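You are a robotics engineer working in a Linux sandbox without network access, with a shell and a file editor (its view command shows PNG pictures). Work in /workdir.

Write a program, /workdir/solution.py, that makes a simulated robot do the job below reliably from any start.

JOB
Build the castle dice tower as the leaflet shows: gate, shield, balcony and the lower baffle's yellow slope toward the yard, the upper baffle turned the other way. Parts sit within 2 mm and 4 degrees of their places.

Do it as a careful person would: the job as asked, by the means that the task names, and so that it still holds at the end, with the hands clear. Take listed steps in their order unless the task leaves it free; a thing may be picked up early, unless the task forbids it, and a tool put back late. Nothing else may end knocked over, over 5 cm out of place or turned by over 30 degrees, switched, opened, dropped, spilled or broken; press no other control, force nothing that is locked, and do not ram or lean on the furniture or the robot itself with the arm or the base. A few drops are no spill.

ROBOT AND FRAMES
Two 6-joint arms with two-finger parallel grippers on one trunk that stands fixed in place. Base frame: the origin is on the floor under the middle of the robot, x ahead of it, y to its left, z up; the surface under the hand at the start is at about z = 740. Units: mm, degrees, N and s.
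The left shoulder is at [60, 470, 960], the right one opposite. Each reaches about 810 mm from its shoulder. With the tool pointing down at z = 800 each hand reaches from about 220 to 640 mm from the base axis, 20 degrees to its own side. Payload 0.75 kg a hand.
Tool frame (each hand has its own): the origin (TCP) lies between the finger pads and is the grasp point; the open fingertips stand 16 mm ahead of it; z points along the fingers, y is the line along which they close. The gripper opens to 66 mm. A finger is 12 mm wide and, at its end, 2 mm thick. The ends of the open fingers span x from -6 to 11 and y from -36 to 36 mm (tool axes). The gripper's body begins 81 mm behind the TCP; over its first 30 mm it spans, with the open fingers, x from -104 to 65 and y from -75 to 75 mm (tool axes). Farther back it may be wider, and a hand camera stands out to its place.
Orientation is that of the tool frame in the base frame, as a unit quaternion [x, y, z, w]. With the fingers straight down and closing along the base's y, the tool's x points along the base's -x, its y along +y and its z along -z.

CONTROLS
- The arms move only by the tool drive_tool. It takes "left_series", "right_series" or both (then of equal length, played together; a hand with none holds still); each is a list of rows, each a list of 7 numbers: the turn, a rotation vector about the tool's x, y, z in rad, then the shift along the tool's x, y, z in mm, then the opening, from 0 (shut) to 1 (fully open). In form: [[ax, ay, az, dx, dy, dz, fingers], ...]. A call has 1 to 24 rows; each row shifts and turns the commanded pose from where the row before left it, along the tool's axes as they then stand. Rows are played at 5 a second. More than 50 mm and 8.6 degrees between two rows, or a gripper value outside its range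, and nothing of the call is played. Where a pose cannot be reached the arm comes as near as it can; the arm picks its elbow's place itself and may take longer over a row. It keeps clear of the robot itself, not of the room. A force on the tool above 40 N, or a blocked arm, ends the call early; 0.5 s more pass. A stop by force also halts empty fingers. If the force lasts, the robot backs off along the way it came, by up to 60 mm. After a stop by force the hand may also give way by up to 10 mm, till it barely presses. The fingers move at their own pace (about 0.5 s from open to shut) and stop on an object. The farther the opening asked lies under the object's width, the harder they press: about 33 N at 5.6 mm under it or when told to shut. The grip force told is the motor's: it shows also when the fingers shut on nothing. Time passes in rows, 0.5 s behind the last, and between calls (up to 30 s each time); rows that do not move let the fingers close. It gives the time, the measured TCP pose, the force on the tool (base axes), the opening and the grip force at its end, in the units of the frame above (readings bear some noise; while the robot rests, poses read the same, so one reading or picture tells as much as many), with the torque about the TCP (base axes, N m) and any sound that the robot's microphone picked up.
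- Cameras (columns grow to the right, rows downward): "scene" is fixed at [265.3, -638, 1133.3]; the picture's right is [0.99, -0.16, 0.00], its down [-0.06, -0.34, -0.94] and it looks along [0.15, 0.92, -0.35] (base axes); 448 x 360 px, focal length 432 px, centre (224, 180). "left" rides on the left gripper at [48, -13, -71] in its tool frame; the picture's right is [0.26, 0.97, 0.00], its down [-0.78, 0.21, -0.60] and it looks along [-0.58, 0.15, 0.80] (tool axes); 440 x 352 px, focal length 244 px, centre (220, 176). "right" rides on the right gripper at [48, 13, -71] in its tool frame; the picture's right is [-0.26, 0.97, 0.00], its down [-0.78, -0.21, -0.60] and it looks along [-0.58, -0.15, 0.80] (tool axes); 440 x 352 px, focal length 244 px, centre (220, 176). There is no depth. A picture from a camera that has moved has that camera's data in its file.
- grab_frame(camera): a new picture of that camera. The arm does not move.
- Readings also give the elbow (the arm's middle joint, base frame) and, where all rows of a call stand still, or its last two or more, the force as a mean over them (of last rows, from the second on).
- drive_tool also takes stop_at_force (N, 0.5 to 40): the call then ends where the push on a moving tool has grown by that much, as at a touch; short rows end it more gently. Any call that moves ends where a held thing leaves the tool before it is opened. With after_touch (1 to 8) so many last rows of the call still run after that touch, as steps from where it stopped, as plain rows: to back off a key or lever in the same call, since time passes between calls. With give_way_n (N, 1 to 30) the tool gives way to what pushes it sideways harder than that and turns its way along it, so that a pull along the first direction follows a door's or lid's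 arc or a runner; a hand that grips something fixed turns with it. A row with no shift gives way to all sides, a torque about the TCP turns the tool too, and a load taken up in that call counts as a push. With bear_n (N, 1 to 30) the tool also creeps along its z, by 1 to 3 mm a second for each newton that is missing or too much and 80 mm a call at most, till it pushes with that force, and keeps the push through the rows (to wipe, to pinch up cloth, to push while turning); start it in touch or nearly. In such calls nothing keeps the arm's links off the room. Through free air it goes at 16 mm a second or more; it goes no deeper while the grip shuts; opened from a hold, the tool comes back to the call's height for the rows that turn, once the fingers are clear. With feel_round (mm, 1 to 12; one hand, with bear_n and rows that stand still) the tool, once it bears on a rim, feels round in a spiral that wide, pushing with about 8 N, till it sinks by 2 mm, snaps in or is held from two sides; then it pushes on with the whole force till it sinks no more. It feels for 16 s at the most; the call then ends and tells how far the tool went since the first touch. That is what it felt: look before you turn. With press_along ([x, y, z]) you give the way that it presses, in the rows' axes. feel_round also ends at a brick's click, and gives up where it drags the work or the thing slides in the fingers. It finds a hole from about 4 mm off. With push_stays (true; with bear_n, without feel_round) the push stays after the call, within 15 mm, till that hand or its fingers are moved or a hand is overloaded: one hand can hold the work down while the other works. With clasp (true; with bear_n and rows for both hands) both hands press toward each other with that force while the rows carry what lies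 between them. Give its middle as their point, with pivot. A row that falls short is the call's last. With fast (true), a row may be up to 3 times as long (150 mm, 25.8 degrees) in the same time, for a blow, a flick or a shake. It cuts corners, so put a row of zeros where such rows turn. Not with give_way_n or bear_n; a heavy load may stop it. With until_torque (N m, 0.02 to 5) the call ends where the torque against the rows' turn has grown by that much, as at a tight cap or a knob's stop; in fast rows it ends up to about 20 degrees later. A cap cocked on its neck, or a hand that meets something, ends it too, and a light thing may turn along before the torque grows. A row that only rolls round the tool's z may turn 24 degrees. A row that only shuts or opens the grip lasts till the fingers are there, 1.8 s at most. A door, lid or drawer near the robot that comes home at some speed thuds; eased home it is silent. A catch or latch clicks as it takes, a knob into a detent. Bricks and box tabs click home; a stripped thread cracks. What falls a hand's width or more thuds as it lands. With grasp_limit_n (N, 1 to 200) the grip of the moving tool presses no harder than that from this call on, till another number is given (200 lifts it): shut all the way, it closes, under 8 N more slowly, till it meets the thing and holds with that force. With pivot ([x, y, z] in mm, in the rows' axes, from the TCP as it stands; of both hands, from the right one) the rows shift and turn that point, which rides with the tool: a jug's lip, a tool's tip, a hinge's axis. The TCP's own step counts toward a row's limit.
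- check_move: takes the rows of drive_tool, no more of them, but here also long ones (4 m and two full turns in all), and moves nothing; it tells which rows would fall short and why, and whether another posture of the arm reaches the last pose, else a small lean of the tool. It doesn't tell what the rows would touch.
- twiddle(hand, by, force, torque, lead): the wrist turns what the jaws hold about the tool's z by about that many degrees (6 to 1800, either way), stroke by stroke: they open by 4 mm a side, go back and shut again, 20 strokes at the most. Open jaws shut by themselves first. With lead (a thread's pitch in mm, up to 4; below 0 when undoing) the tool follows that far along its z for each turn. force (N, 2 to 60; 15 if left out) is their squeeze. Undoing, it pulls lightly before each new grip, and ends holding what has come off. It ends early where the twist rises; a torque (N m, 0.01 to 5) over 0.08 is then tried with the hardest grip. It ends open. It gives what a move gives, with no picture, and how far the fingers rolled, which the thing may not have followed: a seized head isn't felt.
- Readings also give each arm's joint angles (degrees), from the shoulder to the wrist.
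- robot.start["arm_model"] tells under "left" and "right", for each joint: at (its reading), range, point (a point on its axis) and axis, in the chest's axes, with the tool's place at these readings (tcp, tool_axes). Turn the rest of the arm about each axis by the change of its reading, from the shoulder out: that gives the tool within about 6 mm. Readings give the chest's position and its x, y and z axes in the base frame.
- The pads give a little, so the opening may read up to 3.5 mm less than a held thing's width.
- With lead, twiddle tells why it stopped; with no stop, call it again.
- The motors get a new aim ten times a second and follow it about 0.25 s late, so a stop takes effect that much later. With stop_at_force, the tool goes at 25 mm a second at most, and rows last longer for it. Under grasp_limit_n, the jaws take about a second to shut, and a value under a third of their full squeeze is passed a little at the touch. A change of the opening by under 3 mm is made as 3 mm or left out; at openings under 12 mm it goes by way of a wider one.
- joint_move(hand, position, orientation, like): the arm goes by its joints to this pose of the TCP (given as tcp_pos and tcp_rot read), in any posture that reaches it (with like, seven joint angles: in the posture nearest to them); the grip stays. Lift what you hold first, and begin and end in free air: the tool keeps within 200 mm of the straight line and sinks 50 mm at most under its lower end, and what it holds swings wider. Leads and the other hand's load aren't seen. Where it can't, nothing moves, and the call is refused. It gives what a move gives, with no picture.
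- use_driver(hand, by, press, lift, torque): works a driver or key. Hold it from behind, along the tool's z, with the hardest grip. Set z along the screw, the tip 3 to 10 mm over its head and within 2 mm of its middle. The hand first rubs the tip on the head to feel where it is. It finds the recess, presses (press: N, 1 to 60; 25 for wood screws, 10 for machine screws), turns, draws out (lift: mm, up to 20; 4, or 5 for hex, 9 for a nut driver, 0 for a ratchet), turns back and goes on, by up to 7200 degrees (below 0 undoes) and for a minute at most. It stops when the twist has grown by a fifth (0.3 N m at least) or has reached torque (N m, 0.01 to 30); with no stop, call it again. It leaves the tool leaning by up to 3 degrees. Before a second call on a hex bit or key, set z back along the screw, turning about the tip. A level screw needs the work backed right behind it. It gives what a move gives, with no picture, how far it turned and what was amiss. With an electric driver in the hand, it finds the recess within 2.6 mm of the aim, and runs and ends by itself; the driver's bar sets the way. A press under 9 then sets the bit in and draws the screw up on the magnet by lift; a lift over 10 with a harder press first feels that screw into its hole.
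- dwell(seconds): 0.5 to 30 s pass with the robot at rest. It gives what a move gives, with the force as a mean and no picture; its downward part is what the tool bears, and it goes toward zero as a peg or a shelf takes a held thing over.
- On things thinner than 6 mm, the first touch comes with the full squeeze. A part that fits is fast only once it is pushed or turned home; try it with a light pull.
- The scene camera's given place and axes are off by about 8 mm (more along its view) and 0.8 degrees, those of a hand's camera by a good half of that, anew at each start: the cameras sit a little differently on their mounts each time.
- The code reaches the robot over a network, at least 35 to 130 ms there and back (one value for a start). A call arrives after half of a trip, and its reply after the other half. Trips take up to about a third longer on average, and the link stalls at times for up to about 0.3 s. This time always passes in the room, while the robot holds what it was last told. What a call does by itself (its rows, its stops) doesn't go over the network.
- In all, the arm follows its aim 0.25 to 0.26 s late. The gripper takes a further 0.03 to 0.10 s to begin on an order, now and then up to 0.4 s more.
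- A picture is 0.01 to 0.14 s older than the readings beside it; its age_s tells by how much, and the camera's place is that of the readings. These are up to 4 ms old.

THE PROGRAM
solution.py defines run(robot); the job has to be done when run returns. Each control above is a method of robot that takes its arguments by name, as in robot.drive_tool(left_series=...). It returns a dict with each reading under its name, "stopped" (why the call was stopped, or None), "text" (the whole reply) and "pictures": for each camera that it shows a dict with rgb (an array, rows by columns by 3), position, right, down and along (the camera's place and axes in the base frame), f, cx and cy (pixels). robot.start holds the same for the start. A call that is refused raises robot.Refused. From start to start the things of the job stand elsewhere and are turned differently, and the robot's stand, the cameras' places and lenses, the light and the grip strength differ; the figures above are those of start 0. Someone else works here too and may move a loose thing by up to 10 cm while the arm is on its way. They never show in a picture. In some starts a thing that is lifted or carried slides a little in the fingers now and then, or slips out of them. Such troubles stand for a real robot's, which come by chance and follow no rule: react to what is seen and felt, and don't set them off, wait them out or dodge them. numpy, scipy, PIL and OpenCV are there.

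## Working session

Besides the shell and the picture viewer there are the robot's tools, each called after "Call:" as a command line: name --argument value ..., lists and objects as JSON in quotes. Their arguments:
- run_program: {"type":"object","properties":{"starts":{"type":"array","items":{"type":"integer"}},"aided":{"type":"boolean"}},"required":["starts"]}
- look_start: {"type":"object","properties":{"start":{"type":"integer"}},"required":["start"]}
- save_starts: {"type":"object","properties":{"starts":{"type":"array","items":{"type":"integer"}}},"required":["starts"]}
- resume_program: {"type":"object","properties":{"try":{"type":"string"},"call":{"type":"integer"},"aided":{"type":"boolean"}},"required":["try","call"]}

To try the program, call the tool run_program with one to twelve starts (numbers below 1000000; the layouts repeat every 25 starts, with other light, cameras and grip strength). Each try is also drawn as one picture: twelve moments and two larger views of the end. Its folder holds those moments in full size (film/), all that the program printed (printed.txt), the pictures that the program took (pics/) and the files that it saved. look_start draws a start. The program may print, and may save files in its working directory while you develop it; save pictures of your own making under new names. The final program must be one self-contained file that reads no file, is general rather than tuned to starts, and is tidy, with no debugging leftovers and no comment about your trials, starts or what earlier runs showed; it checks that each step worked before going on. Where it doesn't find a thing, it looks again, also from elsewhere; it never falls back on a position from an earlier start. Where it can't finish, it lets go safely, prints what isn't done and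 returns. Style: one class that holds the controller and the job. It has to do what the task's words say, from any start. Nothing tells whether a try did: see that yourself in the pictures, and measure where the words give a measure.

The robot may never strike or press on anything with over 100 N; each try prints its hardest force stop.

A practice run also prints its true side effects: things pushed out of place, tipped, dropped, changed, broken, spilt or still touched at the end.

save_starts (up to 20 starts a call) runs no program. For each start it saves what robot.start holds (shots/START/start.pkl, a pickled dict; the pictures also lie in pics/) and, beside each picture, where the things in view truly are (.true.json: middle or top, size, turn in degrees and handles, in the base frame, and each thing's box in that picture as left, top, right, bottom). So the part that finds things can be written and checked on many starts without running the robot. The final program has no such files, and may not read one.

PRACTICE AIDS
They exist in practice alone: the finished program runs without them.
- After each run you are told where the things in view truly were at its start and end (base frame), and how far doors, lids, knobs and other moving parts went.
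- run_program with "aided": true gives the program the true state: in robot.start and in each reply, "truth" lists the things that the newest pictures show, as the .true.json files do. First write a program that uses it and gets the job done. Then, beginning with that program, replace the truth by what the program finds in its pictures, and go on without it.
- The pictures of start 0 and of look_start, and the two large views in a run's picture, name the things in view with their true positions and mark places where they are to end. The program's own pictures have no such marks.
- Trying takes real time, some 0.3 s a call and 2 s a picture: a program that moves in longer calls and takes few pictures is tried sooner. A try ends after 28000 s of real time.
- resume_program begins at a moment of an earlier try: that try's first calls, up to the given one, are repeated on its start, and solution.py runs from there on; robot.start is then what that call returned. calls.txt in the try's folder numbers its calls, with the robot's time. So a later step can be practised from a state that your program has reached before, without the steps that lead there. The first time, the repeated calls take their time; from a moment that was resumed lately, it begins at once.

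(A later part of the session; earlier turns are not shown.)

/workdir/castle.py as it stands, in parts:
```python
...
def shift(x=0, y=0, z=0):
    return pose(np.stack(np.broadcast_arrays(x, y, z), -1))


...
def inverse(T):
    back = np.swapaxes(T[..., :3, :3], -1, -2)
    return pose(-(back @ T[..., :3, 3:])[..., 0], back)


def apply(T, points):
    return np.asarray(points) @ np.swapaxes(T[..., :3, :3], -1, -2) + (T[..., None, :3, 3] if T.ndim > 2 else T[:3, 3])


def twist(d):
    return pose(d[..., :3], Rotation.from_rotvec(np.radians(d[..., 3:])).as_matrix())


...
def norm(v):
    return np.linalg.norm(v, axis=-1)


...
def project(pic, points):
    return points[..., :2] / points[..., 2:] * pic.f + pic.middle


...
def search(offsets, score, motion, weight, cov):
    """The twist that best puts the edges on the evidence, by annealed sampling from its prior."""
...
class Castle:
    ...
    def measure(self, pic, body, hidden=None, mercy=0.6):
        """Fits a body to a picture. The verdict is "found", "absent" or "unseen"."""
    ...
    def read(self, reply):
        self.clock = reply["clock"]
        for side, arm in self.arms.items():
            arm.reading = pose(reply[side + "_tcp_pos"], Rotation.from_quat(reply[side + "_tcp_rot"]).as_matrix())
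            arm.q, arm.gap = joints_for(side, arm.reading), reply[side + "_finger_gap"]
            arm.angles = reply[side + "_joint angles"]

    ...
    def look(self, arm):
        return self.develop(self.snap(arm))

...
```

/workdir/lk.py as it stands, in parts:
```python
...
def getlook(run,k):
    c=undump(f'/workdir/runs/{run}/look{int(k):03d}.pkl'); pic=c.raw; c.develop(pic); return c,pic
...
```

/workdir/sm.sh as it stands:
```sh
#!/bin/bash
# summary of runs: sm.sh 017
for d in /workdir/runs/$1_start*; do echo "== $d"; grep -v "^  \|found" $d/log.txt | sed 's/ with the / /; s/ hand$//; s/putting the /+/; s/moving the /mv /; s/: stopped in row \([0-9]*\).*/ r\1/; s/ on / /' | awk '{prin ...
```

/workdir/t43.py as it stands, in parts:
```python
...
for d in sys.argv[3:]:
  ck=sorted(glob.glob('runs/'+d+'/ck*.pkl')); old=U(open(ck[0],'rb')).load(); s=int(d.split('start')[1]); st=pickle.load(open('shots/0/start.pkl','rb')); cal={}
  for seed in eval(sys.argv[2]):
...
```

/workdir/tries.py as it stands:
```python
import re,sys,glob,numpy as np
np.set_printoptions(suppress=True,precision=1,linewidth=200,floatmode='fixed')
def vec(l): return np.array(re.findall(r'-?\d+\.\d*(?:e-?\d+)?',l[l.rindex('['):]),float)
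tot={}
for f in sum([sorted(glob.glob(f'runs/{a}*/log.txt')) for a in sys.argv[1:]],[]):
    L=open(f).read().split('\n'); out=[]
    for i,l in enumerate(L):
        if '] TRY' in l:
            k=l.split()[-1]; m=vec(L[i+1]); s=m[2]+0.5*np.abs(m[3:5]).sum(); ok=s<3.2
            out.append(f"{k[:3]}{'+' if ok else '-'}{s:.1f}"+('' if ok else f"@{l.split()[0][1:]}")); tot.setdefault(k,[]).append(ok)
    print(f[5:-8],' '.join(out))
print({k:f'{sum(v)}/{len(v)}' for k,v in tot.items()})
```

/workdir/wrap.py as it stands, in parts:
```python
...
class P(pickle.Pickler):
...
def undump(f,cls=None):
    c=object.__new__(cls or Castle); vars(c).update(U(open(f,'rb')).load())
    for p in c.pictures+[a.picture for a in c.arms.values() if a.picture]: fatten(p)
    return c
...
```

Call:
run_program --starts '[150,151,152,153,154,155,156,157,158,159,160,161]' --aided true

```text
start 150: the program ran to its end; ended at 809 s after 462 calls; force stops 0; side effects: none; picture: runs/039_start150/film.png
truly, at the start (base frame, mm): castle courtyard middle [342.0, 100.0, 754.0], turned 135.0 degrees; beige ramp middle [249.0, 256.0, 755.0], turned 52.0 degrees; gate storey middle [396.0, 261.0, 762.0], turned 37.0 degrees; baffle floor middle [483.0, 280.0, 750.0], turned 2.0 degrees; shield storey middle [535.0, -51.0, 756.0], turned 153.0 degrees; baffle floor middle [574.0, 348.0, 750.0], turned 16.0 degrees; balcony storey middle [377.0, -77.0, 756.0], turned -26.0 degrees; battlements middle [560.0, 172.0, 755.0], turned 74.0 degrees; red roofed turret middle [537.0, 104.0, 758.0], turned -86.0 degrees; leaflet middle [737.0, 79.0, 873.0], turned -91.0 degrees
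truly, at the end (base frame, mm): castle courtyard middle [314.0, 30.0, 754.0], turned 129.0 degrees; gate storey middle [289.0, 10.0, 778.0], turned 129.0 degrees; baffle floor middle [289.0, 10.0, 806.0], turned 129.0 degrees; shield storey middle [289.0, 10.0, 828.0], turned 128.0 degrees; baffle floor middle [289.0, 11.0, 850.0], turned -52.0 degrees; balcony storey middle [292.0, 14.0, 872.0], turned 128.0 degrees; battlements middle [288.0, 11.0, 899.0], turned 128.0 degrees; red roofed turret middle [254.0, 12.0, 924.0], turned -100.0 degrees
calls 462 real 1583 members [9]

start 151: the program ran to its end; ended at 932 s after 551 calls; force stops 0; side effects: none; picture: runs/039_start151/film.png
truly, at the start (base frame, mm): castle courtyard middle [556.0, 75.0, 754.0], turned 100.0 degrees; beige ramp middle [378.0, 162.0, 755.0], turned 161.0 degrees; gate storey middle [379.0, 315.0, 762.0], turned 161.0 degrees; baffle floor middle [403.0, -18.0, 750.0], turned -65.0 degrees; shield storey middle [294.0, 45.0, 756.0], turned 171.0 degrees; baffle floor middle [481.0, 272.0, 750.0], turned -175.0 degrees; balcony storey middle [474.0, -225.0, 756.0], turned 147.0 degrees; battlements middle [599.0, 240.0, 755.0], turned -39.0 degrees; red roofed turret middle [493.0, -29.0, 758.0], turned -90.0 degrees
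truly, at the end (base frame, mm): castle courtyard middle [340.0, 18.0, 754.0], turned 112.0 degrees; gate storey middle [311.0, 6.0, 778.0], turned 112.0 degrees; baffle floor middle [310.0, 6.0, 850.0], turned -67.0 degrees; shield storey middle [311.0, 6.0, 828.0], turned 113.0 degrees; baffle floor middle [311.0, 6.0, 806.0], turned 112.0 degrees; balcony storey middle [314.0, 7.0, 872.0], turned 113.0 degrees; battlements middle [310.0, 5.0, 899.0], turned 113.0 degrees; red roofed turret middle [277.0, 15.0, 924.0], turned -82.0 degrees
calls 551 real 1922 members [9]

start 152: the program ran to its end; ended at 1062 s after 611 calls; force stops 0; side effects: none; picture: runs/039_start152/film.png
truly, at the start (base frame, mm): castle courtyard middle [480.0, 55.0, 754.0], turned 70.0 degrees; beige ramp middle [600.0, 255.0, 755.0], turned -43.0 degrees; gate storey middle [462.0, 241.0, 762.0], turned 37.0 degrees; baffle floor middle [631.0, 91.0, 750.0], turned 166.0 degrees; shield storey middle [299.0, -49.0, 756.0], turned 16.0 degrees; baffle floor middle [747.0, 347.0, 750.0], turned 10.0 degrees; balcony storey middle [473.0, -105.0, 756.0], turned 169.0 degrees; battlements middle [616.0, -72.0, 755.0], turned -151.0 degrees; red roofed turret middle [660.0, -210.0, 758.0], turned -23.0 degrees
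truly, at the end (base frame, mm): castle courtyard middle [366.0, -2.0, 754.0], turned 101.0 degrees; beige ramp middle [335.0, -8.0, 771.0], turned 101.0 degrees; gate storey middle [335.0, -9.0, 778.0], turned 101.0 degrees; baffle floor middle [335.0, -9.0, 806.0], turned 101.0 degrees; shield storey middle [335.0, -9.0, 828.0], turned 102.0 degrees; baffle floor middle [335.0, -9.0, 850.0], turned -78.0 degrees; balcony storey middle [340.0, -8.0, 872.0], turned 102.0 degrees; battlements middle [336.0, -9.0, 899.0], turned 102.0 degrees; red roofed turret middle [305.0, 6.0, 924.0], turned -144.0 degrees
calls 611 real 1946 members [9]

start 153: the program ran to its end; ended at 996 s after 589 calls; force stops 0; side effects: none; picture: runs/039_start153/film.png
truly, at the start (base frame, mm): castle courtyard middle [402.0, 89.0, 754.0], turned -60.0 degrees; beige ramp middle [571.0, 122.0, 755.0], turned -114.0 degrees; gate storey middle [468.0, 265.0, 762.0], turned -49.0 degrees; baffle floor middle [610.0, -13.0, 750.0], turned -88.0 degrees; shield storey middle [503.0, -38.0, 756.0], turned 106.0 degrees; baffle floor middle [506.0, 362.0, 750.0], turned -65.0 degrees; balcony storey middle [378.0, -154.0, 756.0], turned 113.0 degrees; battlements middle [631.0, -209.0, 755.0], turned 180.0 degrees; red roofed turret middle [487.0, -189.0, 758.0], turned -50.0 degrees
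truly, at the end (base frame, mm): castle courtyard middle [283.0, -29.0, 754.0], turned -10.0 degrees; beige ramp middle [289.0, 2.0, 771.0], turned -10.0 degrees; gate storey middle [289.0, 3.0, 778.0], turned -10.0 degrees; baffle floor middle [289.0, 3.0, 806.0], turned -10.0 degrees; shield storey middle [289.0, 2.0, 828.0], turned -10.0 degrees; baffle floor middle [289.0, 2.0, 850.0], turned 170.0 degrees; balcony storey middle [288.0, -3.0, 872.0], turned -10.0 degrees; battlements middle [288.0, 2.0, 899.0], turned -10.0 degrees; red roofed turret middle [314.0, 24.0, 924.0], turned -12.0 degrees
calls 589 real 1985 members [9]

start 154: the program ran to its end; ended at 887 s after 528 calls; force stops 0; side effects: none; picture: runs/039_start154/film.png
truly, at the start (base frame, mm): castle courtyard middle [356.0, 58.0, 754.0], turned 174.0 degrees; beige ramp middle [589.0, 313.0, 755.0], turned -98.0 degrees; gate storey middle [478.0, 212.0, 762.0], turned 88.0 degrees; baffle floor middle [449.0, -74.0, 750.0], turned 88.0 degrees; shield storey middle [407.0, -207.0, 756.0], turned 111.0 degrees; baffle floor middle [644.0, 237.0, 750.0], turned 88.0 degrees; balcony storey middle [598.0, -228.0, 756.0], turned 82.0 degrees; battlements middle [561.0, -56.0, 755.0], turned 163.0 degrees; red roofed turret middle [446.0, 30.0, 758.0], turned 38.0 degrees
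truly, at the end (base frame, mm): castle courtyard middle [295.0, 37.0, 754.0], turned 170.0 degrees; gate storey middle [290.0, 5.0, 778.0], turned 170.0 degrees; baffle floor middle [290.0, 5.0, 806.0], turned 170.0 degrees; shield storey middle [290.0, 5.0, 828.0], turned 169.0 degrees; baffle floor middle [290.0, 6.0, 850.0], turned -11.0 degrees; balcony storey middle [291.0, 10.0, 872.0], turned 169.0 degrees; battlements middle [290.0, 6.0, 899.0], turned 169.0 degrees; red roofed turret middle [264.0, -16.0, 924.0], turned 59.0 degrees
calls 528 real 1705 members [9]

start 155: the program ran to its end; ended at 908 s after 544 calls; force stops 0; side effects: none; picture: runs/039_start155/film.png
truly, at the start (base frame, mm): castle courtyard middle [561.0, 202.0, 754.0], turned -72.0 degrees; beige ramp middle [329.0, 141.0, 755.0], turned 69.0 degrees; gate storey middle [287.0, 242.0, 762.0], turned -134.0 degrees; baffle floor middle [487.0, 389.0, 750.0], turned 138.0 degrees; shield storey middle [422.0, -75.0, 756.0], turned -178.0 degrees; baffle floor middle [607.0, 410.0, 750.0], turned 126.0 degrees; balcony storey middle [506.0, -147.0, 756.0], turned 57.0 degrees; battlements middle [440.0, 24.0, 755.0], turned 7.0 degrees; red roofed turret middle [322.0, -101.0, 758.0], turned 145.0 degrees
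truly, at the end (base frame, mm): castle courtyard middle [300.0, 38.0, 754.0], turned -178.0 degrees; gate storey middle [301.0, 7.0, 778.0], turned -178.0 degrees; baffle floor middle [302.0, 7.0, 806.0], turned -178.0 degrees; shield storey middle [301.0, 6.0, 828.0], turned -178.0 degrees; baffle floor middle [301.0, 6.0, 850.0], turned 2.0 degrees; balcony storey middle [301.0, 10.0, 872.0], turned -178.0 degrees; battlements middle [300.0, 6.0, 899.0], turned -178.0 degrees; red roofed turret middle [280.0, -22.0, 924.0], turned 100.0 degrees
calls 544 real 1806 members [9]

start 156: the program ran to its end; ended at 994 s after 587 calls; force stops 0; side effects: none; picture: runs/039_start156/film.png
truly, at the start (base frame, mm): castle courtyard middle [494.0, -113.0, 754.0], turned 175.0 degrees; beige ramp middle [504.0, -258.0, 755.0], turned -62.0 degrees; gate storey middle [564.0, 226.0, 762.0], turned 51.0 degrees; baffle floor middle [339.0, 9.0, 750.0], turned 48.0 degrees; shield storey middle [306.0, -138.0, 756.0], turned -154.0 degrees; baffle floor middle [523.0, 77.0, 750.0], turned -37.0 degrees; balcony storey middle [439.0, -371.0, 756.0], turned 11.0 degrees; battlements middle [553.0, -354.0, 755.0], turned 11.0 degrees; red roofed turret middle [593.0, -72.0, 758.0], turned -77.0 degrees
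truly, at the end (base frame, mm): castle courtyard middle [316.0, 26.0, 754.0], turned 179.0 degrees; beige ramp middle [315.0, -5.0, 771.0], turned 179.0 degrees; gate storey middle [315.0, -6.0, 778.0], turned 179.0 degrees; baffle floor middle [315.0, -6.0, 806.0], turned 179.0 degrees; shield storey middle [315.0, -6.0, 828.0], turned 179.0 degrees; baffle floor middle [315.0, -7.0, 850.0], turned -1.0 degrees; balcony storey middle [314.0, -2.0, 872.0], turned 179.0 degrees; battlements middle [314.0, -7.0, 899.0], turned 180.0 degrees; red roofed turret middle [293.0, -34.0, 924.0], turned 113.0 degrees
calls 587 real 1865 members [9]

start 157: the program ran to its end; ended at 889 s after 530 calls; force stops 0; side effects: none; picture: runs/039_start157/film.png
truly, at the start (base frame, mm): castle courtyard middle [567.0, 51.0, 754.0], turned -75.0 degrees; beige ramp middle [347.0, -110.0, 755.0], turned -6.0 degrees; gate storey middle [519.0, 236.0, 762.0], turned 45.0 degrees; baffle floor middle [615.0, -88.0, 750.0], turned -103.0 degrees; shield storey middle [556.0, -260.0, 756.0], turned -82.0 degrees; baffle floor middle [571.0, 390.0, 750.0], turned 31.0 degrees; balcony storey middle [515.0, -147.0, 756.0], turned -109.0 degrees; battlements middle [421.0, 139.0, 755.0], turned 157.0 degrees; red roofed turret middle [434.0, 41.0, 758.0], turned -32.0 degrees
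truly, at the end (base frame, mm): castle courtyard middle [299.0, 7.0, 754.0], turned -110.0 degrees; gate storey middle [330.0, -4.0, 778.0], turned -110.0 degrees; baffle floor middle [330.0, -5.0, 806.0], turned -110.0 degrees; shield storey middle [330.0, -5.0, 828.0], turned -109.0 degrees; baffle floor middle [330.0, -5.0, 850.0], turned 71.0 degrees; balcony storey middle [326.0, -3.0, 872.0], turned -109.0 degrees; battlements middle [330.0, -5.0, 899.0], turned -109.0 degrees; red roofed turret middle [348.0, -33.0, 924.0], turned -113.0 degrees
calls 530 real 1821 members [9]

start 158: the program ran to its end; ended at 1414 s after 787 calls; force stops 0; side effects: none; picture: runs/039_start158/film.png
truly, at the start (base frame, mm): castle courtyard middle [590.0, 18.0, 754.0], turned 70.0 degrees; beige ramp middle [449.0, 301.0, 755.0], turned -66.0 degrees; gate storey middle [615.0, 319.0, 762.0], turned -84.0 degrees; baffle floor middle [634.0, 235.0, 750.0], turned 105.0 degrees; shield storey middle [429.0, -74.0, 756.0], turned -20.0 degrees; baffle floor middle [403.0, 53.0, 750.0], turned 51.0 degrees; balcony storey middle [431.0, -220.0, 756.0], turned -121.0 degrees; battlements middle [578.0, -203.0, 755.0], turned 180.0 degrees; red roofed turret middle [644.0, -151.0, 758.0], turned -65.0 degrees
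truly, at the end (base frame, mm): castle courtyard middle [324.0, -11.0, 754.0], turned 70.0 degrees; gate storey middle [294.0, 1.0, 778.0], turned 69.0 degrees; baffle floor middle [294.0, 0.0, 850.0], turned -111.0 degrees; shield storey middle [294.0, 0.0, 828.0], turned 69.0 degrees; baffle floor middle [294.0, 0.0, 806.0], turned 69.0 degrees; balcony storey middle [298.0, -2.0, 872.0], turned 69.0 degrees; battlements middle [294.0, 0.0, 899.0], turned 69.0 degrees; red roofed turret middle [277.0, 29.0, 924.0], turned 0.0 degrees
calls 787 real 2690 members [9]

start 159: the program ran to its end; ended at 1191 s after 690 calls; force stops 0; side effects: none; picture: runs/039_start159/film.png
truly, at the start (base frame, mm): castle courtyard middle [569.0, 176.0, 754.0], turned 94.0 degrees; beige ramp middle [567.0, 435.0, 755.0], turned -144.0 degrees; gate storey middle [425.0, 228.0, 762.0], turned 177.0 degrees; baffle floor middle [585.0, 304.0, 750.0], turned 173.0 degrees; shield storey middle [444.0, -17.0, 756.0], turned -72.0 degrees; baffle floor middle [725.0, 309.0, 750.0], turned -61.0 degrees; balcony storey middle [594.0, -187.0, 756.0], turned -130.0 degrees; battlements middle [554.0, 18.0, 755.0], turned 158.0 degrees; red roofed turret middle [433.0, -95.0, 758.0], turned -179.0 degrees
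truly, at the end (base frame, mm): castle courtyard middle [292.0, 38.0, 754.0], turned -179.0 degrees; beige ramp middle [293.0, 7.0, 771.0], turned -179.0 degrees; gate storey middle [293.0, 7.0, 778.0], turned -179.0 degrees; baffle floor middle [293.0, 7.0, 806.0], turned -179.0 degrees; shield storey middle [293.0, 7.0, 828.0], turned -178.0 degrees; baffle floor middle [293.0, 7.0, 850.0], turned 2.0 degrees; balcony storey middle [293.0, 11.0, 872.0], turned -178.0 degrees; battlements middle [293.0, 7.0, 899.0], turned -178.0 degrees; red roofed turret middle [273.0, -20.0, 924.0], turned -163.0 degrees
calls 690 real 2290 members [9]

start 160: the program ran to its end; ended at 944 s after 551 calls; force stops 0; side effects: none; picture: runs/039_start160/film.png
truly, at the start (base frame, mm): castle courtyard middle [462.0, -94.0, 754.0], turned -99.0 degrees; beige ramp middle [666.0, 122.0, 755.0], turned -117.0 degrees; gate storey middle [361.0, 34.0, 762.0], turned 144.0 degrees; baffle floor middle [491.0, 268.0, 750.0], turned 142.0 degrees; shield storey middle [363.0, 144.0, 756.0], turned -63.0 degrees; baffle floor middle [516.0, 142.0, 750.0], turned 69.0 degrees; balcony storey middle [572.0, -242.0, 756.0], turned -78.0 degrees; battlements middle [644.0, -52.0, 755.0], turned -4.0 degrees; red roofed turret middle [368.0, -228.0, 758.0], turned 72.0 degrees
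truly, at the end (base frame, mm): castle courtyard middle [281.0, 30.0, 754.0], turned -171.0 degrees; beige ramp middle [286.0, -1.0, 771.0], turned -171.0 degrees; gate storey middle [286.0, -2.0, 778.0], turned -171.0 degrees; baffle floor middle [286.0, -1.0, 850.0], turned 9.0 degrees; shield storey middle [286.0, -1.0, 828.0], turned -171.0 degrees; baffle floor middle [286.0, -2.0, 806.0], turned -171.0 degrees; balcony storey middle [285.0, 3.0, 872.0], turned -172.0 degrees; battlements middle [285.0, -2.0, 899.0], turned -172.0 degrees; red roofed turret middle [268.0, -31.0, 924.0], turned 118.0 degrees
calls 551 real 1816 members [9]

start 161: the program ran to its end; ended at 902 s after 550 calls; force stops 0; side effects: none; picture: runs/039_start161/film.png
truly, at the start (base frame, mm): castle courtyard middle [400.0, 321.0, 754.0], turned -73.0 degrees; beige ramp middle [535.0, 528.0, 755.0], turned -174.0 degrees; gate storey middle [601.0, 77.0, 762.0], turned -178.0 degrees; baffle floor middle [589.0, 396.0, 750.0], turned 98.0 degrees; shield storey middle [423.0, -131.0, 756.0], turned -103.0 degrees; baffle floor middle [349.0, 463.0, 750.0], turned -60.0 degrees; balcony storey middle [323.0, 137.0, 756.0], turned 142.0 degrees; battlements middle [481.0, 194.0, 755.0], turned 67.0 degrees; red roofed turret middle [437.0, 72.0, 758.0], turned 86.0 degrees
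truly, at the end (base frame, mm): castle courtyard middle [319.0, -1.0, 754.0], turned 57.0 degrees; gate storey middle [292.0, 16.0, 778.0], turned 58.0 degrees; baffle floor middle [292.0, 18.0, 850.0], turned -122.0 degrees; shield storey middle [292.0, 17.0, 828.0], turned 58.0 degrees; baffle floor middle [292.0, 17.0, 806.0], turned 58.0 degrees; balcony storey middle [295.0, 16.0, 872.0], turned 58.0 degrees; battlements middle [291.0, 18.0, 899.0], turned 58.0 degrees; red roofed turret middle [280.0, 51.0, 924.0], turned 84.0 degrees
calls 550 real 1735 members [9]
```

```bash
cd /workdir && python tries.py 039 && grep -h TROUBLE runs/039_start*/log.txt | cut -c1-150; ./sm.sh 039 | grep -A1 "158\|159"
```

```text
039_start150 ram+0.4 ram+1.1 ram+0.9 gat+0.3 gat+0.4 gat+0.6 baf+0.4 baf+0.6 baf+0.4 shi+0.8 shi+0.7 shi+1.6 baf+0.4 baf+0.8 baf+0.0 bal+0.3 bal+0.7 bal+0.1 cro+1.5 cro+-0.5 cro+0.2 tur+0.5 tur+1.2 tur+0.0
039_start151 ram+1.3 ram+1.6 ram+1.4 gat+1.1 gat+1.1 gat+1.1 baf+0.8 baf+0.9 baf+0.5 shi+1.2 shi+1.8 shi+1.6 baf+0.3 baf+1.3 baf+0.6 bal+0.7 bal+0.5 bal+0.5 cro-4.0@436 cro-5.8@449 cro+0.3 cro+0.5 cro-4.1@486 cro+0.4 tur+2.2 tur+0.9 tur+1.4
039_start152 ram+2.7 ram+1.6 ram+1.6 gat+1.0 gat+0.5 gat+1.2 baf+0.4 baf+0.3 baf+0.7 shi+1.6 shi+1.7 shi+1.4 baf+0.7 baf+0.5 baf+0.3 bal+-0.0 bal+0.8 bal+0.7 cro+0.7 cro+-0.2 cro+-0.1 tur+-0.3 tur+-1.2 tur+-0.5
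039_start153 ram+0.6 ram+1.1 ram+1.3 gat+1.2 gat+2.0 gat+2.2 baf+0.3 baf-5.3@250 baf+2.2 baf+0.6 shi+0.8 shi+1.4 shi+1.1 baf+1.0 baf-4.2@392 baf+1.1 baf+0.8 bal+0.8 bal+1.1 bal+0.3 cro+0.0 cro+-0.2 cro+0.6 tur+0.6 tur+1.0 tur-8.6@570 tur-8.4@580 tur+0.4
039_start154 ram+2.3 ram+3.1 ram+2.6 gat+1.3 gat+1.2 gat+1.0 baf+0.4 baf+0.4 baf+0.4 shi+0.4 shi+0.8 shi+0.5 baf+1.1 baf+0.7 baf+1.1 bal+0.8 bal+1.1 bal-5.1@413 bal+1.1 cro+0.3 cro+0.4 cro+0.5 tur+0.9 tur+0.6 tur+1.6
039_start155 ram+1.9 ram+1.0 ram+0.8 gat+0.7 gat+0.6 gat+1.3 baf+0.6 baf+0.8 baf+1.1 shi+2.0 shi+0.6 shi+0.4 baf+0.7 baf+0.9 baf+0.4 bal-5.2@400 bal+0.3 bal+0.6 bal+1.2 cro+1.2 cro+0.5 cro+0.5 tur+1.3 tur+1.7 tur+1.5
039_start156 ram+1.3 ram+1.2 ram+1.3 gat+2.2 gat+0.7 gat+1.6 baf+1.2 baf+1.2 baf+1.6 shi+0.4 shi+0.5 shi+0.1 baf-4.8@377 baf+0.9 baf+0.5 baf+0.4 bal+0.6 bal+0.0 bal+0.5 cro+2.0 cro+-0.0 cro+-0.1 tur+-2.8 tur+-0.1 tur+0.3
039_start157 ram+1.1 ram+1.7 ram+1.7 gat+-0.1 gat+0.2 gat+-0.0 baf+0.5 baf+1.1 baf+0.6 shi+0.8 shi+0.9 shi+1.3 baf+1.1 baf+0.5 baf+0.3 bal+1.2 bal+0.8 bal+1.1 cro+-0.2 cro-4.2@446 cro+-0.0 cro-5.9@472 cro+0.1 tur+2.5 tur+0.6 tur+0.7
039_start158 ram+1.0 ram+2.5 ram+1.0 gat+2.0 gat+1.2 gat+1.2 baf+1.1 baf+1.3 baf+1.5 shi+0.9 shi+0.7 shi+1.1 baf-6.5@415 baf+0.2 baf+-0.0 baf+-0.0 bal+2.1 bal+0.6 bal+0.0 bal-4.6@549 bal+0.5 bal+0.6 cro+0.5 cro+0.2 cro+0.5 cro+0.5 tur-7.3@734 tur+-2.3 tur+-1.1 tur-5.8@766 tur-5.5@775 tur+-2.0
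039_start159 ram+1.2 ram+2.7 ram+2.5 gat+1.3 gat+1.1 gat+1.0 baf-7.6@321 baf-4.1@335 baf-5.6@348 baf+1.0 baf+0.8 baf+0.4 shi+1.7 shi+1.1 shi+0.7 baf+1.4 baf+0.6 baf+0.8 bal+1.6 bal+1.3 bal+1.7 cro+-0.1 cro-4.1@593 cro+-0.3 cro+-0.4 tur+-2.5 tur-6.0@665 tur+-1.5 tur+-0.3
039_start160 ram+1.5 ram+1.6 ram+1.5 gat+1.1 gat-4.6@218 gat+0.8 gat+0.7 baf+0.7 baf+0.5 baf+0.5 shi+0.4 shi+0.8 shi+0.7 baf+0.3 baf+0.2 baf+0.2 bal+0.5 bal+1.1 bal+0.6 cro+1.3 cro+-0.1 cro+1.0 tur+0.1 tur+-0.1 tur+0.9
039_start161 ram+0.7 ram+0.8 ram+0.9 gat+1.0 gat+1.3 gat+0.9 baf+2.0 baf+1.5 baf+1.3 shi-5.3@292 shi+1.0 shi+1.4 shi+1.0 baf+0.9 baf+0.9 baf+1.0 bal+1.3 bal+1.4 bal+1.5 cro+-0.0 cro+0.0 cro+-0.1 tur+2.3 tur+1.8 tur+1.5
{'ramp': '36/36', 'gate': '36/37', 'baffle': '72/79', 'shield': '36/37', 'balcony': '38/41', 'crown': '37/43', 'turret': '36/42'}
[61 117s 208r] TROUBLE the yard slipped out of the left hand
[71 130s 226r] TROUBLE the yard isn't where it was
[413 709s 1244r] TROUBLE the balcony isn't where it was
[501 901s 1596r] TROUBLE the yard isn't where it was
[600 1077s 1947r] TROUBLE the yard isn't where it was
[605 1088s 1974r] TROUBLE the crown slipped out of the right hand
[653 1181s 2142r] TROUBLE the yard isn't where it was
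[57 111s 206r] TROUBLE the yard slipped out of the left hand
[142 247s 410r] TROUBLE the gate isn't where it was
== /workdir/runs/039_start158
32 still looking for: turret | 46 still looking for: turret | 60 still looking for: turret | 74 mv baffle left | 94 mv shield right | 116 sliding the yard left | 133 mv turret right | 153 +ramp left | 206 +gate left | 281 +baffle left | 333 +shield right | 388 +baffle left | 451 +balcony right | 501 TROUBLE the yard isn't where it was | 514 +balcony right | 575 +crown right | 600 TROUBLE the yard isn't where it was | 605 TROUBLE the crown slipped out of the right | 615 taking another look at the crown | 618 +crown right | 653 TROUBLE the yard isn't where it was | 666 +crown right | 715 +turret right | 787 end | 
== /workdir/runs/039_start159
32 mv gate left | 48 sliding the yard left | 57 TROUBLE the yard slipped out of the left | 63 mv shield right | 84 sliding the yard left | 99 mv crown right | 123 mv balcony right | 142 mv baffle left | 168 +ramp left | 220 +gate left | 293 +baffle left | 390 +shield right | 447 taking another look at the crown | 449 +baffle left | 499 +balcony right | 556 taking another look at the crown | 558 +crown right | 616 +turret right | 690 end | 
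```

```bash
cd /workdir && grep -n -B7 -A8 "TROUBLE" runs/039_start158/log.txt | cut -c1-170 | head -120; cat lk.py
```

```text
350-  [495 891s]      yard found 0.32 0.73 1987 [ 0.86 -0.28  0.25  0.12 -0.34  0.02]
351-  [496 894s]   settle 1 [ 1.2  -0.96  1.95 -0.06 -0.14  0.09] > [-0.25  0.62 -0.56  0.34  0.18 -0.04] 0.71
352-  [498 897s]   settle 1 [-0.38  0.48 -2.23 -0.14  0.1  -0.06] > [ 0.61  0.78  0.69 -0.06 -0.24  0.05] 0.9
353-  [499 898s]   settle 0 [-1.16  0.31 -0.09 -0.14  0.2   0.08] > [-1.16  0.31 -0.09 -0.14  0.2   0.08] 0.88
354-  [500 901s] standoff [ 0.33  0.02  0.41 -0.13 -0.17  0.1 ]
355-  [501 901s] look100 held 0.37 [ 0.06 -0.03 -0.1  -0.1   0.23  0.02]
356-  [501 901s]      yard absent 0.27 0.65 1835 [ 0.56 -0.61  1.17 -0.46 -0.39  0.02]
357:[501 901s 1596r] TROUBLE the yard isn't where it was
358-  [506 913s] look101 held 0.4 [ 0.25  0.    2.81 -0.74 -1.4  -0.35]
359-  [507 916s]   settle 0 [ 0.5  -0.01  0.27 -0.14 -0.11  0.05] > [ 0.5  -0.01  0.27 -0.14 -0.11  0.05] 0.33
360-  [511 922s] look102
361-  [511 922s]      balcony found 0.42 0.95 2176 [ 0.14  0.47  0.16  0.18 -0.21 -0.18]
362-  [514 928s] look103
363-  [514 928s]      yard found 0.52 0.86 3149 [ 1.76  0.27 -0.08 -0.21 -0.1   0.31]
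364-[514 928s 1644r] putting the balcony on with the right hand
365-  [517 936s] look104
--
433-  [593 1065s]      yard found 0.36 0.8 3003 [ 0.09 -0.55 -0.97 -0.21 -0.01  0.01]
434-  [595 1069s]   settle 2 [ 0.19 -1.48  3.38 -0.71 -0.49  0.47] > [-0.27  0.46  1.04 -0.31 -0.27  0.1 ] 0.7
435-  [596 1071s]   settle 0 [ 0.65  0.47  0.8   0.14 -0.19  0.08] > [ 0.65  0.47  0.8   0.14 -0.19  0.08] 0.86
436-  [598 1074s]   settle 1 [-1.6  -0.57  0.1  -0.04  0.23  0.12] > [ 0.33 -0.48 -0.21  0.02 -0.1  -0.02] 0.45
437-  [599 1077s] standoff [-0.04 -0.75 -1.41 -0.18 -0.16 -0.01]
438-  [600 1077s] look124 held 0.35 [-0.02 -0.05 -0.14 -0.1   0.07  0.02]
439-  [600 1077s]      yard absent 0.27 0.75 2279 [-0.28  0.83 -0.29  0.04 -0.51 -0.59]
440:[600 1077s 1947r] TROUBLE the yard isn't where it was
441-  [604 1085s] look125 held 0.39 [ 0.47  0.1   8.19  0.87 -3.39  0.53]
442:[605 1088s 1974r] TROUBLE the crown slipped out of the right hand
443-  [611 1100s] look126
444-  [611 1100s]      yard found 0.49 0.87 5251 [ 0.41  0.39  0.3   0.43 -0.43 -0.19]
445-  [615 1110s] look127
446-  [615 1110s]      turret found 0.4 0.8 181 [-0.01 -0.5   0.19 -0.01  0.09  0.05]
447-[615 1110s 2001r] taking another look at the crown
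448-  [618 1117s] look128
449-  [618 1117s]      crown found 0.43 0.88 1547 [-1.8   2.11  1.42  0.11  1.15 -0.19]
450-[618 1117s 2010r] putting the crown on with the right hand
--
473-  [647 1171s]      yard found 0.35 0.78 3251 [-0.04  0.28 -0.55  0.24  0.05 -0.02]
474-  [647 1171s]   settle 0 [ 0.91  0.5   0.64  0.08 -0.14 -0.15] > [ 0.91  0.5   0.64  0.08 -0.14 -0.15] 0.99
475-  [648 1174s]   settle 0 [ 0.21  0.62  0.38  0.15  0.1  -0.05] > [ 0.21  0.62  0.38  0.15  0.1  -0.05] 0.56
476-  [651 1178s]   settle 2 [-0.26  1.74  1.9   0.07 -0.04 -0.04] > [-0.03 -0.68  0.4  -0.25 -0.22 -0.04] 0.62
477-  [652 1181s] standoff [ 0.11 -0.36 -0.79  0.05  0.08  0.06]
478-  [653 1181s] look137 held 0.34 [ 0.02 -0.02 -0.11  0.1  -0.35 -0.  ]
479-  [653 1181s]      yard absent 0.27 0.75 2614 [-0.28  1.08 -0.6   0.62 -0.19  0.01]
480:[653 1181s 2142r] TROUBLE the yard isn't where it was
481-  [657 1190s] look138 held 0.36 [-0.02 -0.1   0.17  0.21 -0.36  0.24]
482-  [659 1194s]   settle 1 [ 0.65 -2.    1.77 -0.37 -0.23 -0.15] > [-0.07 -1.25  1.81 -0.16 -0.09 -0.28] 0.99
483-  [663 1200s] look139
484-  [663 1200s]      crown found 0.46 0.93 2274 [ 0.04 -0.14 -0.21  0.2   0.09 -0.27]
485-  [666 1207s] look140
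486-  [666 1207s]      yard found 0.51 0.87 3146 [ 0.98  0.28  0.2   0.16 -0.11  0.46]
487-[666 1207s 2188r] putting the crown on with the right hand
488-  [669 1215s] look141
# lk.py run out scale cols [-r] k... : overlays of logged looks (state replayed: held part refitted)
from wrap import *
def getlook(run,k):
    c=undump(f'/workdir/runs/{run}/look{int(k):03d}.pkl'); pic=c.raw; c.develop(pic); return c,pic
if __name__=='__main__':
    run,out,sc,cols=sys.argv[1:5]; ims=[]; sc=float(sc)
    for k in sys.argv[5:]:
        raw=k.endswith('r'); c,pic=getlook(run,k.rstrip('r'))
        scene=c.scenery(pic)+pic.hand[2:]; n=len(scene); scene+=pic.hand[:2]
        if raw: im=cv2.rotate(cv2.resize((255*(pic.rgb[:,:,::-1]/255.)**0.75).astype(np.uint8),None,fx=sc,fy=sc,interpolation=cv2.INTER_CUBIC),cv2.ROTATE_180)
        else: im=draw(pic,scene,range(n),sc,None)
        im=np.ascontiguousarray(im); cv2.putText(im,k,(5,18),0,0.6,(0,255,255),2); ims.append(im)
    cols=int(cols)
    while len(ims)%cols: ims.append(ims[0]*0)
    cv2.imwrite(out,np.vstack([np.hstack(ims[i:i+cols]) for i in range(0,len(ims),cols)]))
```

```bash
cd /workdir && python lk.py 039_start158 /tmp/a.png 1.6 2 100r 100 124r 124 125 137
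```

```text
(no output)
```

View /tmp/a.png

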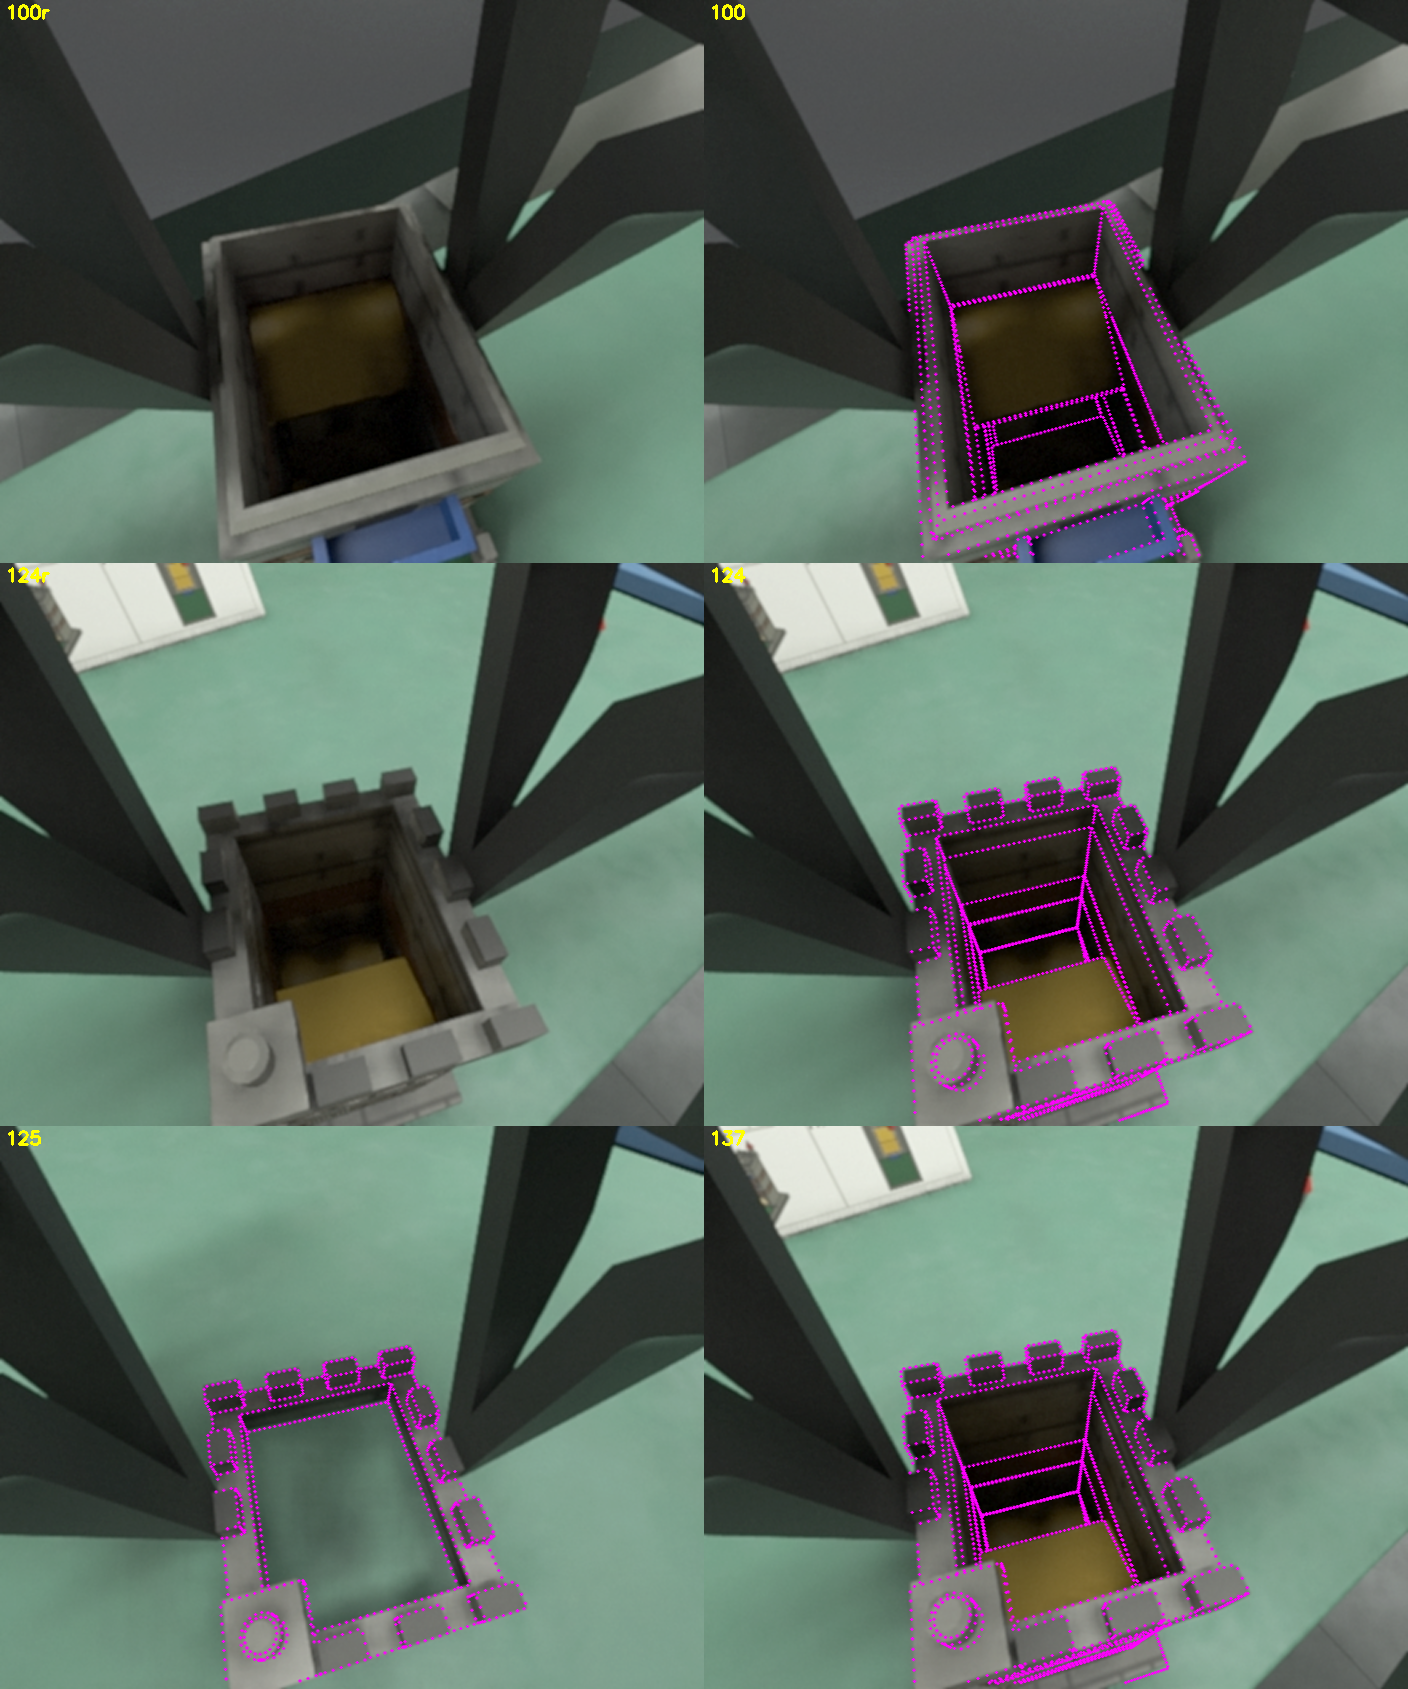

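```bash
cd /workdir && cat > t71.py <<'E'
import re,glob,sys,numpy as np
Q={}
for f in sum([sorted(glob.glob(f'runs/{a}*/log.txt')) for a in sys.argv[1:]],[]):
    L=open(f).read().split('\n'); cur=None; held=False
    for i,l in enumerate(L):
        m=re.search(r'putting the (\w+) on|(moving|sliding|taking|TROUBLE)',l)
        if m: cur=m[1] or 'x'
        m=re.search(r'look(\d+)( held ([\d.]+))?',l)
        if m:
            held=bool(m[2]); k=m[1]
            if held: Q.setdefault(('held',cur),[]).append((float(m[3]),1,f[5:-8],k))
        m=re.search(r'      (\w+) (found|absent) ([\d.]+) (-?[\d.]+) (\d+)',l)
        if m:
            last=i+1<len(L) and any('TRY' in x for x in L[i+1:i+3])
            key=(m[1],cur,'last' if last else 'held' if held else 'free') if m[1]=='yard' else (m[1],)
            if m[1]=='yard' or m[2]=='found': Q.setdefault(key,[]).append((float(m[3]),float(m[4]),f[5:-8],k))
for k,v in sorted(Q.items(),key=str):
    q=np.array([x[0] for x in v]); p=np.array([x[1] for x in v]); print(k,len(v),np.percentile(q,[0,3,10,50]).round(2),np.percentile(p,[0,3,50]).round(2),min(v)[2:])
E
python t71.py 035 038 039
```

```text
('baffle',) 282 [0.32 0.39 0.42 0.5 ] [0.82 0.9  0.94] ('039_start153', '5')
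('balcony',) 133 [0.37 0.42 0.45 0.52] [0.84 0.86 0.95] ('039_start158', '118')
('crown',) 158 [0.32 0.38 0.42 0.47] [0.67 0.8  0.95] ('039_start159', '64')
('gate',) 119 [0.41 0.43 0.45 0.53] [0.86 0.87 0.94] ('039_start159', '2')
('held', 'baffle') 395 [0.31 0.35 0.37 0.44] [1. 1. 1.] ('039_start153', '54')
('held', 'balcony') 208 [0.3  0.34 0.37 0.45] [1. 1. 1.] ('039_start158', '95')
('held', 'crown') 217 [0.28 0.3  0.32 0.38] [1. 1. 1.] ('035_start79', '68')
('held', 'gate') 254 [0.31 0.37 0.4  0.46] [1. 1. 1.] ('038_start101', '29')
('held', 'ramp') 193 [0.45 0.49 0.53 0.61] [1. 1. 1.] ('039_start160', '23')
('held', 'shield') 195 [0.31 0.33 0.36 0.45] [1. 1. 1.] ('039_start153', '66')
('held', 'turret') 381 [0.34 0.39 0.42 0.47] [1. 1. 1.] ('039_start158', '159')
('held', 'x') 166 [0.32 0.34 0.37 0.44] [1. 1. 1.] ('039_start153', '6')
('ramp',) 124 [0.4  0.44 0.48 0.56] [0.81 0.87 0.97] ('039_start160', '16')
('shield',) 136 [0.41 0.43 0.45 0.51] [0.82 0.83 0.95] ('038_start101', '50')
('turret',) 134 [0.31 0.4  0.43 0.49] [0.67 0.79 0.95] ('039_start158', '9')
('yard', 'baffle', 'free') 58 [0.38 0.4  0.42 0.5 ] [0.74 0.75 0.84] ('039_start160', '91')
('yard', 'baffle', 'held') 222 [0.33 0.38 0.42 0.49] [0.72 0.74 0.88] ('039_start159', '102')
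('yard', 'baffle', 'last') 115 [0.29 0.35 0.38 0.46] [0.69 0.71 0.83] ('039_start159', '100')
('yard', 'balcony', 'free') 29 [0.34 0.36 0.37 0.42] [0.68 0.68 0.79] ('035_start84', '68')
('yard', 'balcony', 'held') 118 [0.27 0.32 0.34 0.44] [0.65 0.71 0.83] ('039_start158', '100')
('yard', 'balcony', 'last') 60 [0.28 0.29 0.32 0.43] [0.64 0.65 0.78] ('039_start158', '109')
('yard', 'crown', 'free') 29 [0.29 0.32 0.35 0.42] [0.73 0.73 0.78] ('038_start101', '73')
('yard', 'crown', 'held') 122 [0.27 0.32 0.37 0.43] [0.72 0.73 0.81] ('039_start158', '124')
('yard', 'crown', 'last') 62 [0.29 0.32 0.33 0.41] [0.73 0.74 0.79] ('039_start158', '134')
('yard', 'gate', 'free') 29 [0.47 0.48 0.5  0.55] [0.85 0.86 0.94] ('039_start160', '52')
('yard', 'gate', 'held') 168 [0.41 0.44 0.46 0.53] [0.77 0.81 0.94] ('038_start107', '29')
('yard', 'gate', 'last') 57 [0.42 0.44 0.44 0.5 ] [0.79 0.82 0.92] ('038_start107', '30')
('yard', 'ramp', 'free') 29 [0.47 0.48 0.49 0.56] [0.92 0.93 0.96] ('038_start106', '31')
('yard', 'ramp', 'held') 110 [0.38 0.44 0.47 0.54] [0.87 0.89 0.96] ('038_start101', '23')
('yard', 'ramp', 'last') 54 [0.39 0.41 0.43 0.55] [0.92 0.93 0.97] ('038_start106', '30')
('yard', 'shield', 'free') 29 [0.37 0.38 0.4  0.48] [0.76 0.76 0.8 ] ('039_start153', '75')
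('yard', 'shield', 'held') 110 [0.34 0.36 0.38 0.45] [0.72 0.77 0.84] ('039_start153', '73')
('yard', 'shield', 'last') 56 [0.33 0.35 0.38 0.44] [0.72 0.73 0.8 ] ('035_start79', '39')
('yard', 'turret', 'free') 30 [0.34 0.36 0.38 0.44] [0.82 0.82 0.88] ('038_start109', '97')
('yard', 'turret', 'held') 223 [0.31 0.33 0.36 0.42] [0.83 0.83 0.9 ] ('038_start109', '90')
('yard', 'turret', 'last') 129 [0.32 0.33 0.35 0.43] [0.83 0.84 0.9 ] ('038_start109', '78')
('yard', 'x', 'free') 106 [0.14 0.38 0.46 0.56] [0.63 0.82 0.92] ('038_start101', '11')
('yard', 'x', 'held') 3 [0.34 0.34 0.35 0.41] [0.86 0.86 0.86] ('035_start82', '12')
```

```bash
cd /workdir && cat > t72.py <<'E'
from lk import *
import glob,re
def sharp(pic):
    # width of finger edges
    arm=pic.arm; P=[];Ah=[]
    for flip in ([1,1,1],[1,-1,1]):
        a,b=(-1.9,0.1,16),(-14,3.2,-20); line=np.linspace(a,b,25)+[0,pic.gap/2,0]; P.append(line*flip); Ah.append((line+0.01*np.subtract(b,a))*flip)
    p,q=project(pic,apply(inverse(arm.mount),np.array([np.vstack(P),np.vstack(Ah)])))
    n=(q-p)[:,::-1]*[-1,1]/norm(q-p)[:,None]; o=np.arange(-5,5.1,0.5)
    at=(p[:,None]+o[:,None]*n[:,None]).astype(np.float32); v=cv2.remap(pic.rgb.mean(2),at[...,0],at[...,1],cv2.INTER_LINEAR)
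    return np.median(np.abs(v[:,2:]-v[:,:-2]).max(1)/np.ptp(v,axis=1))
R=[]
for d in sorted(glob.glob('runs/03[589]_start*')):
    L=open(d+'/log.txt').read().split('\n'); side=None; q={'left':[],'right':[]}; cr=[]; tw=[]; cs=None
    for l in L:
        m=re.search(r'(\w+) on with the (\w+) hand|with the (\w+) hand',l)
        if m: side=m[2] or m[3]; kind=m[1]
        m=re.search(r'held ([\d.]+)',l)
        if m and kind in('baffle','shield','balcony','gate'): q[side].append(float(m[1]))
        if m and kind=='crown': cr.append(float(m[1])); cs=side
        m=re.search(r'yard \w+ ([\d.]+)',l)
        if m and side and kind=='crown': tw.append(float(m[1]))
    if not cr: continue
    c=undump(sorted(glob.glob(d+'/ck*.pkl'))[0])
    s=np.median([sharp(p) for p in c.pictures if p.arm.side==cs]); t=c.arms[cs].table
    R.append((s,t[0],np.median(q[cs]) if q[cs] else np.nan,np.median(cr),np.median(tw),int(d.split('start')[1])))
for r in sorted(R): print(np.round(r,2))
E
python t72.py
```

```text
[  0.39   4.8    0.36   0.33   0.35 158.  ]
[  0.39   4.94   0.37   0.34   0.34 101.  ]
[  0.41   4.95   0.37   0.33   0.38 153.  ]
[  0.42   4.92   0.39   0.33   0.38 106.  ]
[ 0.42  4.91  0.41  0.33  0.34 84.  ]
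[ 0.42  4.93  0.38  0.36  0.36 79.  ]
[ 0.44  5.07  0.41  0.32  0.38 85.  ]
[  0.44   4.98   0.38   0.34   0.41 105.  ]
[  0.45   4.87   0.45   0.38   0.42 156.  ]
[  0.45   4.97   0.42   0.34   0.43 107.  ]
[  0.45   4.98   0.42   0.34   0.41 152.  ]
[  0.46   4.97   0.42   0.36   0.4  109.  ]
[  0.46   5.01   0.48   0.36   0.38 127.  ]
[ 0.47  4.63  0.42  0.34  0.36 81.  ]
[  0.48   5.21   0.42   0.36   0.4  159.  ]
[  0.49   4.85   0.42   0.38   0.4  111.  ]
[  0.51   4.89   0.44   0.4    0.41 151.  ]
[  0.53   4.95   0.45   0.4    0.45 155.  ]
[  0.53   4.89   0.47   0.38   0.44 150.  ]
[  0.65   4.94   0.47   0.46   0.48 128.  ]
[ 0.65  5.02  0.48  0.48  0.47 78.  ]
[  0.67   4.89   0.47   0.47   0.47 157.  ]
[  0.68   5.1    0.46   0.44   0.47 160.  ]
[  0.72   5.15   0.51   0.45   0.45 133.  ]
[  0.72   4.93   0.5    0.43   0.46 154.  ]
[ 0.75  4.86  0.53  0.48  0.46 86.  ]
[  0.76   4.94   0.51   0.46   0.51 100.  ]
[ 0.79  4.97  0.5   0.46  0.52 83.  ]
[  0.8    4.85   0.52   0.48   0.49 161.  ]
```

```bash
cd /workdir && cat > t73.py <<'E'
from lk import *
import glob,re
from multiprocessing import Pool
def job(d):
    rng=np.random.default_rng(0); out=[]
    L=open(d+'/log.txt').read().split('\n'); ks=[re.search(r'look(\d+)',l)[1] for l,n in zip(L,L[1:]) if 'look' in l and ' held ' in l and 'yard' in n]
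    for k in ks[::4]:
        c,pic=getlook(d[5:],k); t=c.tower; T=t.T
        if len(t.members)<3: continue
        for r in (0,8,20,50):
            a=rng.uniform(0,7); t.T=shift(r*np.cos(a),r*np.sin(a))@T
            m=c.measure(pic,t)
            out.append((len(t.members),r,m.verdict=='found',m.fit.quality if getattr(m,'fit',None) else 0,m.match.score/max(1,m.match.visible) if getattr(m,'fit',None) else 0, norm(apply(t.T@twist(m.offset),[0,32,100])-apply(T,[0,32,100])) if getattr(m,'fit',None) else 99))
    return out
if __name__=='__main__':
    for name,ds in (('blurry',['039_start158','038_start101','039_start153','038_start106']),('sharp',['039_start161','038_start100','039_start154','038_start133'])):
        R=np.array(sum(Pool(4).map(job,['runs/'+d for d in ds]),[]))
        for r in (0,8,20,50):
            x=R[(R[:,1]==r)&((r==0)|(R[:,5]>4))]
            print(name,r,len(x),'found',x[:,2].mean().round(2),'q',np.percentile(x[:,3],[0,10,50,90,100]).round(2),'paint',np.percentile(x[:,4],[0,10,50,90,100]).round(2))
E
nproc; time python t73.py
```

```text
2
blurry 0 51 found 0.98 q [0.27 0.33 0.39 0.46 0.58] paint [0.64 0.75 0.85 0.92 0.93]
blurry 8 32 found 0.09 q [0.08 0.11 0.18 0.26 0.32] paint [0.24 0.52 0.66 0.77 0.8 ]
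blurry 20 51 found 0.02 q [0.   0.08 0.14 0.22 0.29] paint [0.   0.17 0.49 0.69 0.83]
blurry 50 51 found 0.0 q [0.   0.   0.   0.13 0.21] paint [0.   0.   0.   0.5  0.71]
sharp 0 52 found 1.0 q [0.39 0.43 0.49 0.55 0.59] paint [0.69 0.79 0.87 0.93 0.94]
sharp 8 35 found 0.14 q [0.11 0.15 0.19 0.27 0.36] paint [0.3  0.5  0.68 0.81 0.86]
sharp 20 52 found 0.02 q [0.   0.01 0.15 0.29 0.35] paint [0.   0.02 0.49 0.68 0.88]
sharp 50 52 found 0.0 q [0.   0.   0.   0.16 0.22] paint [0.   0.   0.   0.41 0.63]
real	1m48.133s
user	3m15.175s
sys	0m1.367s
```

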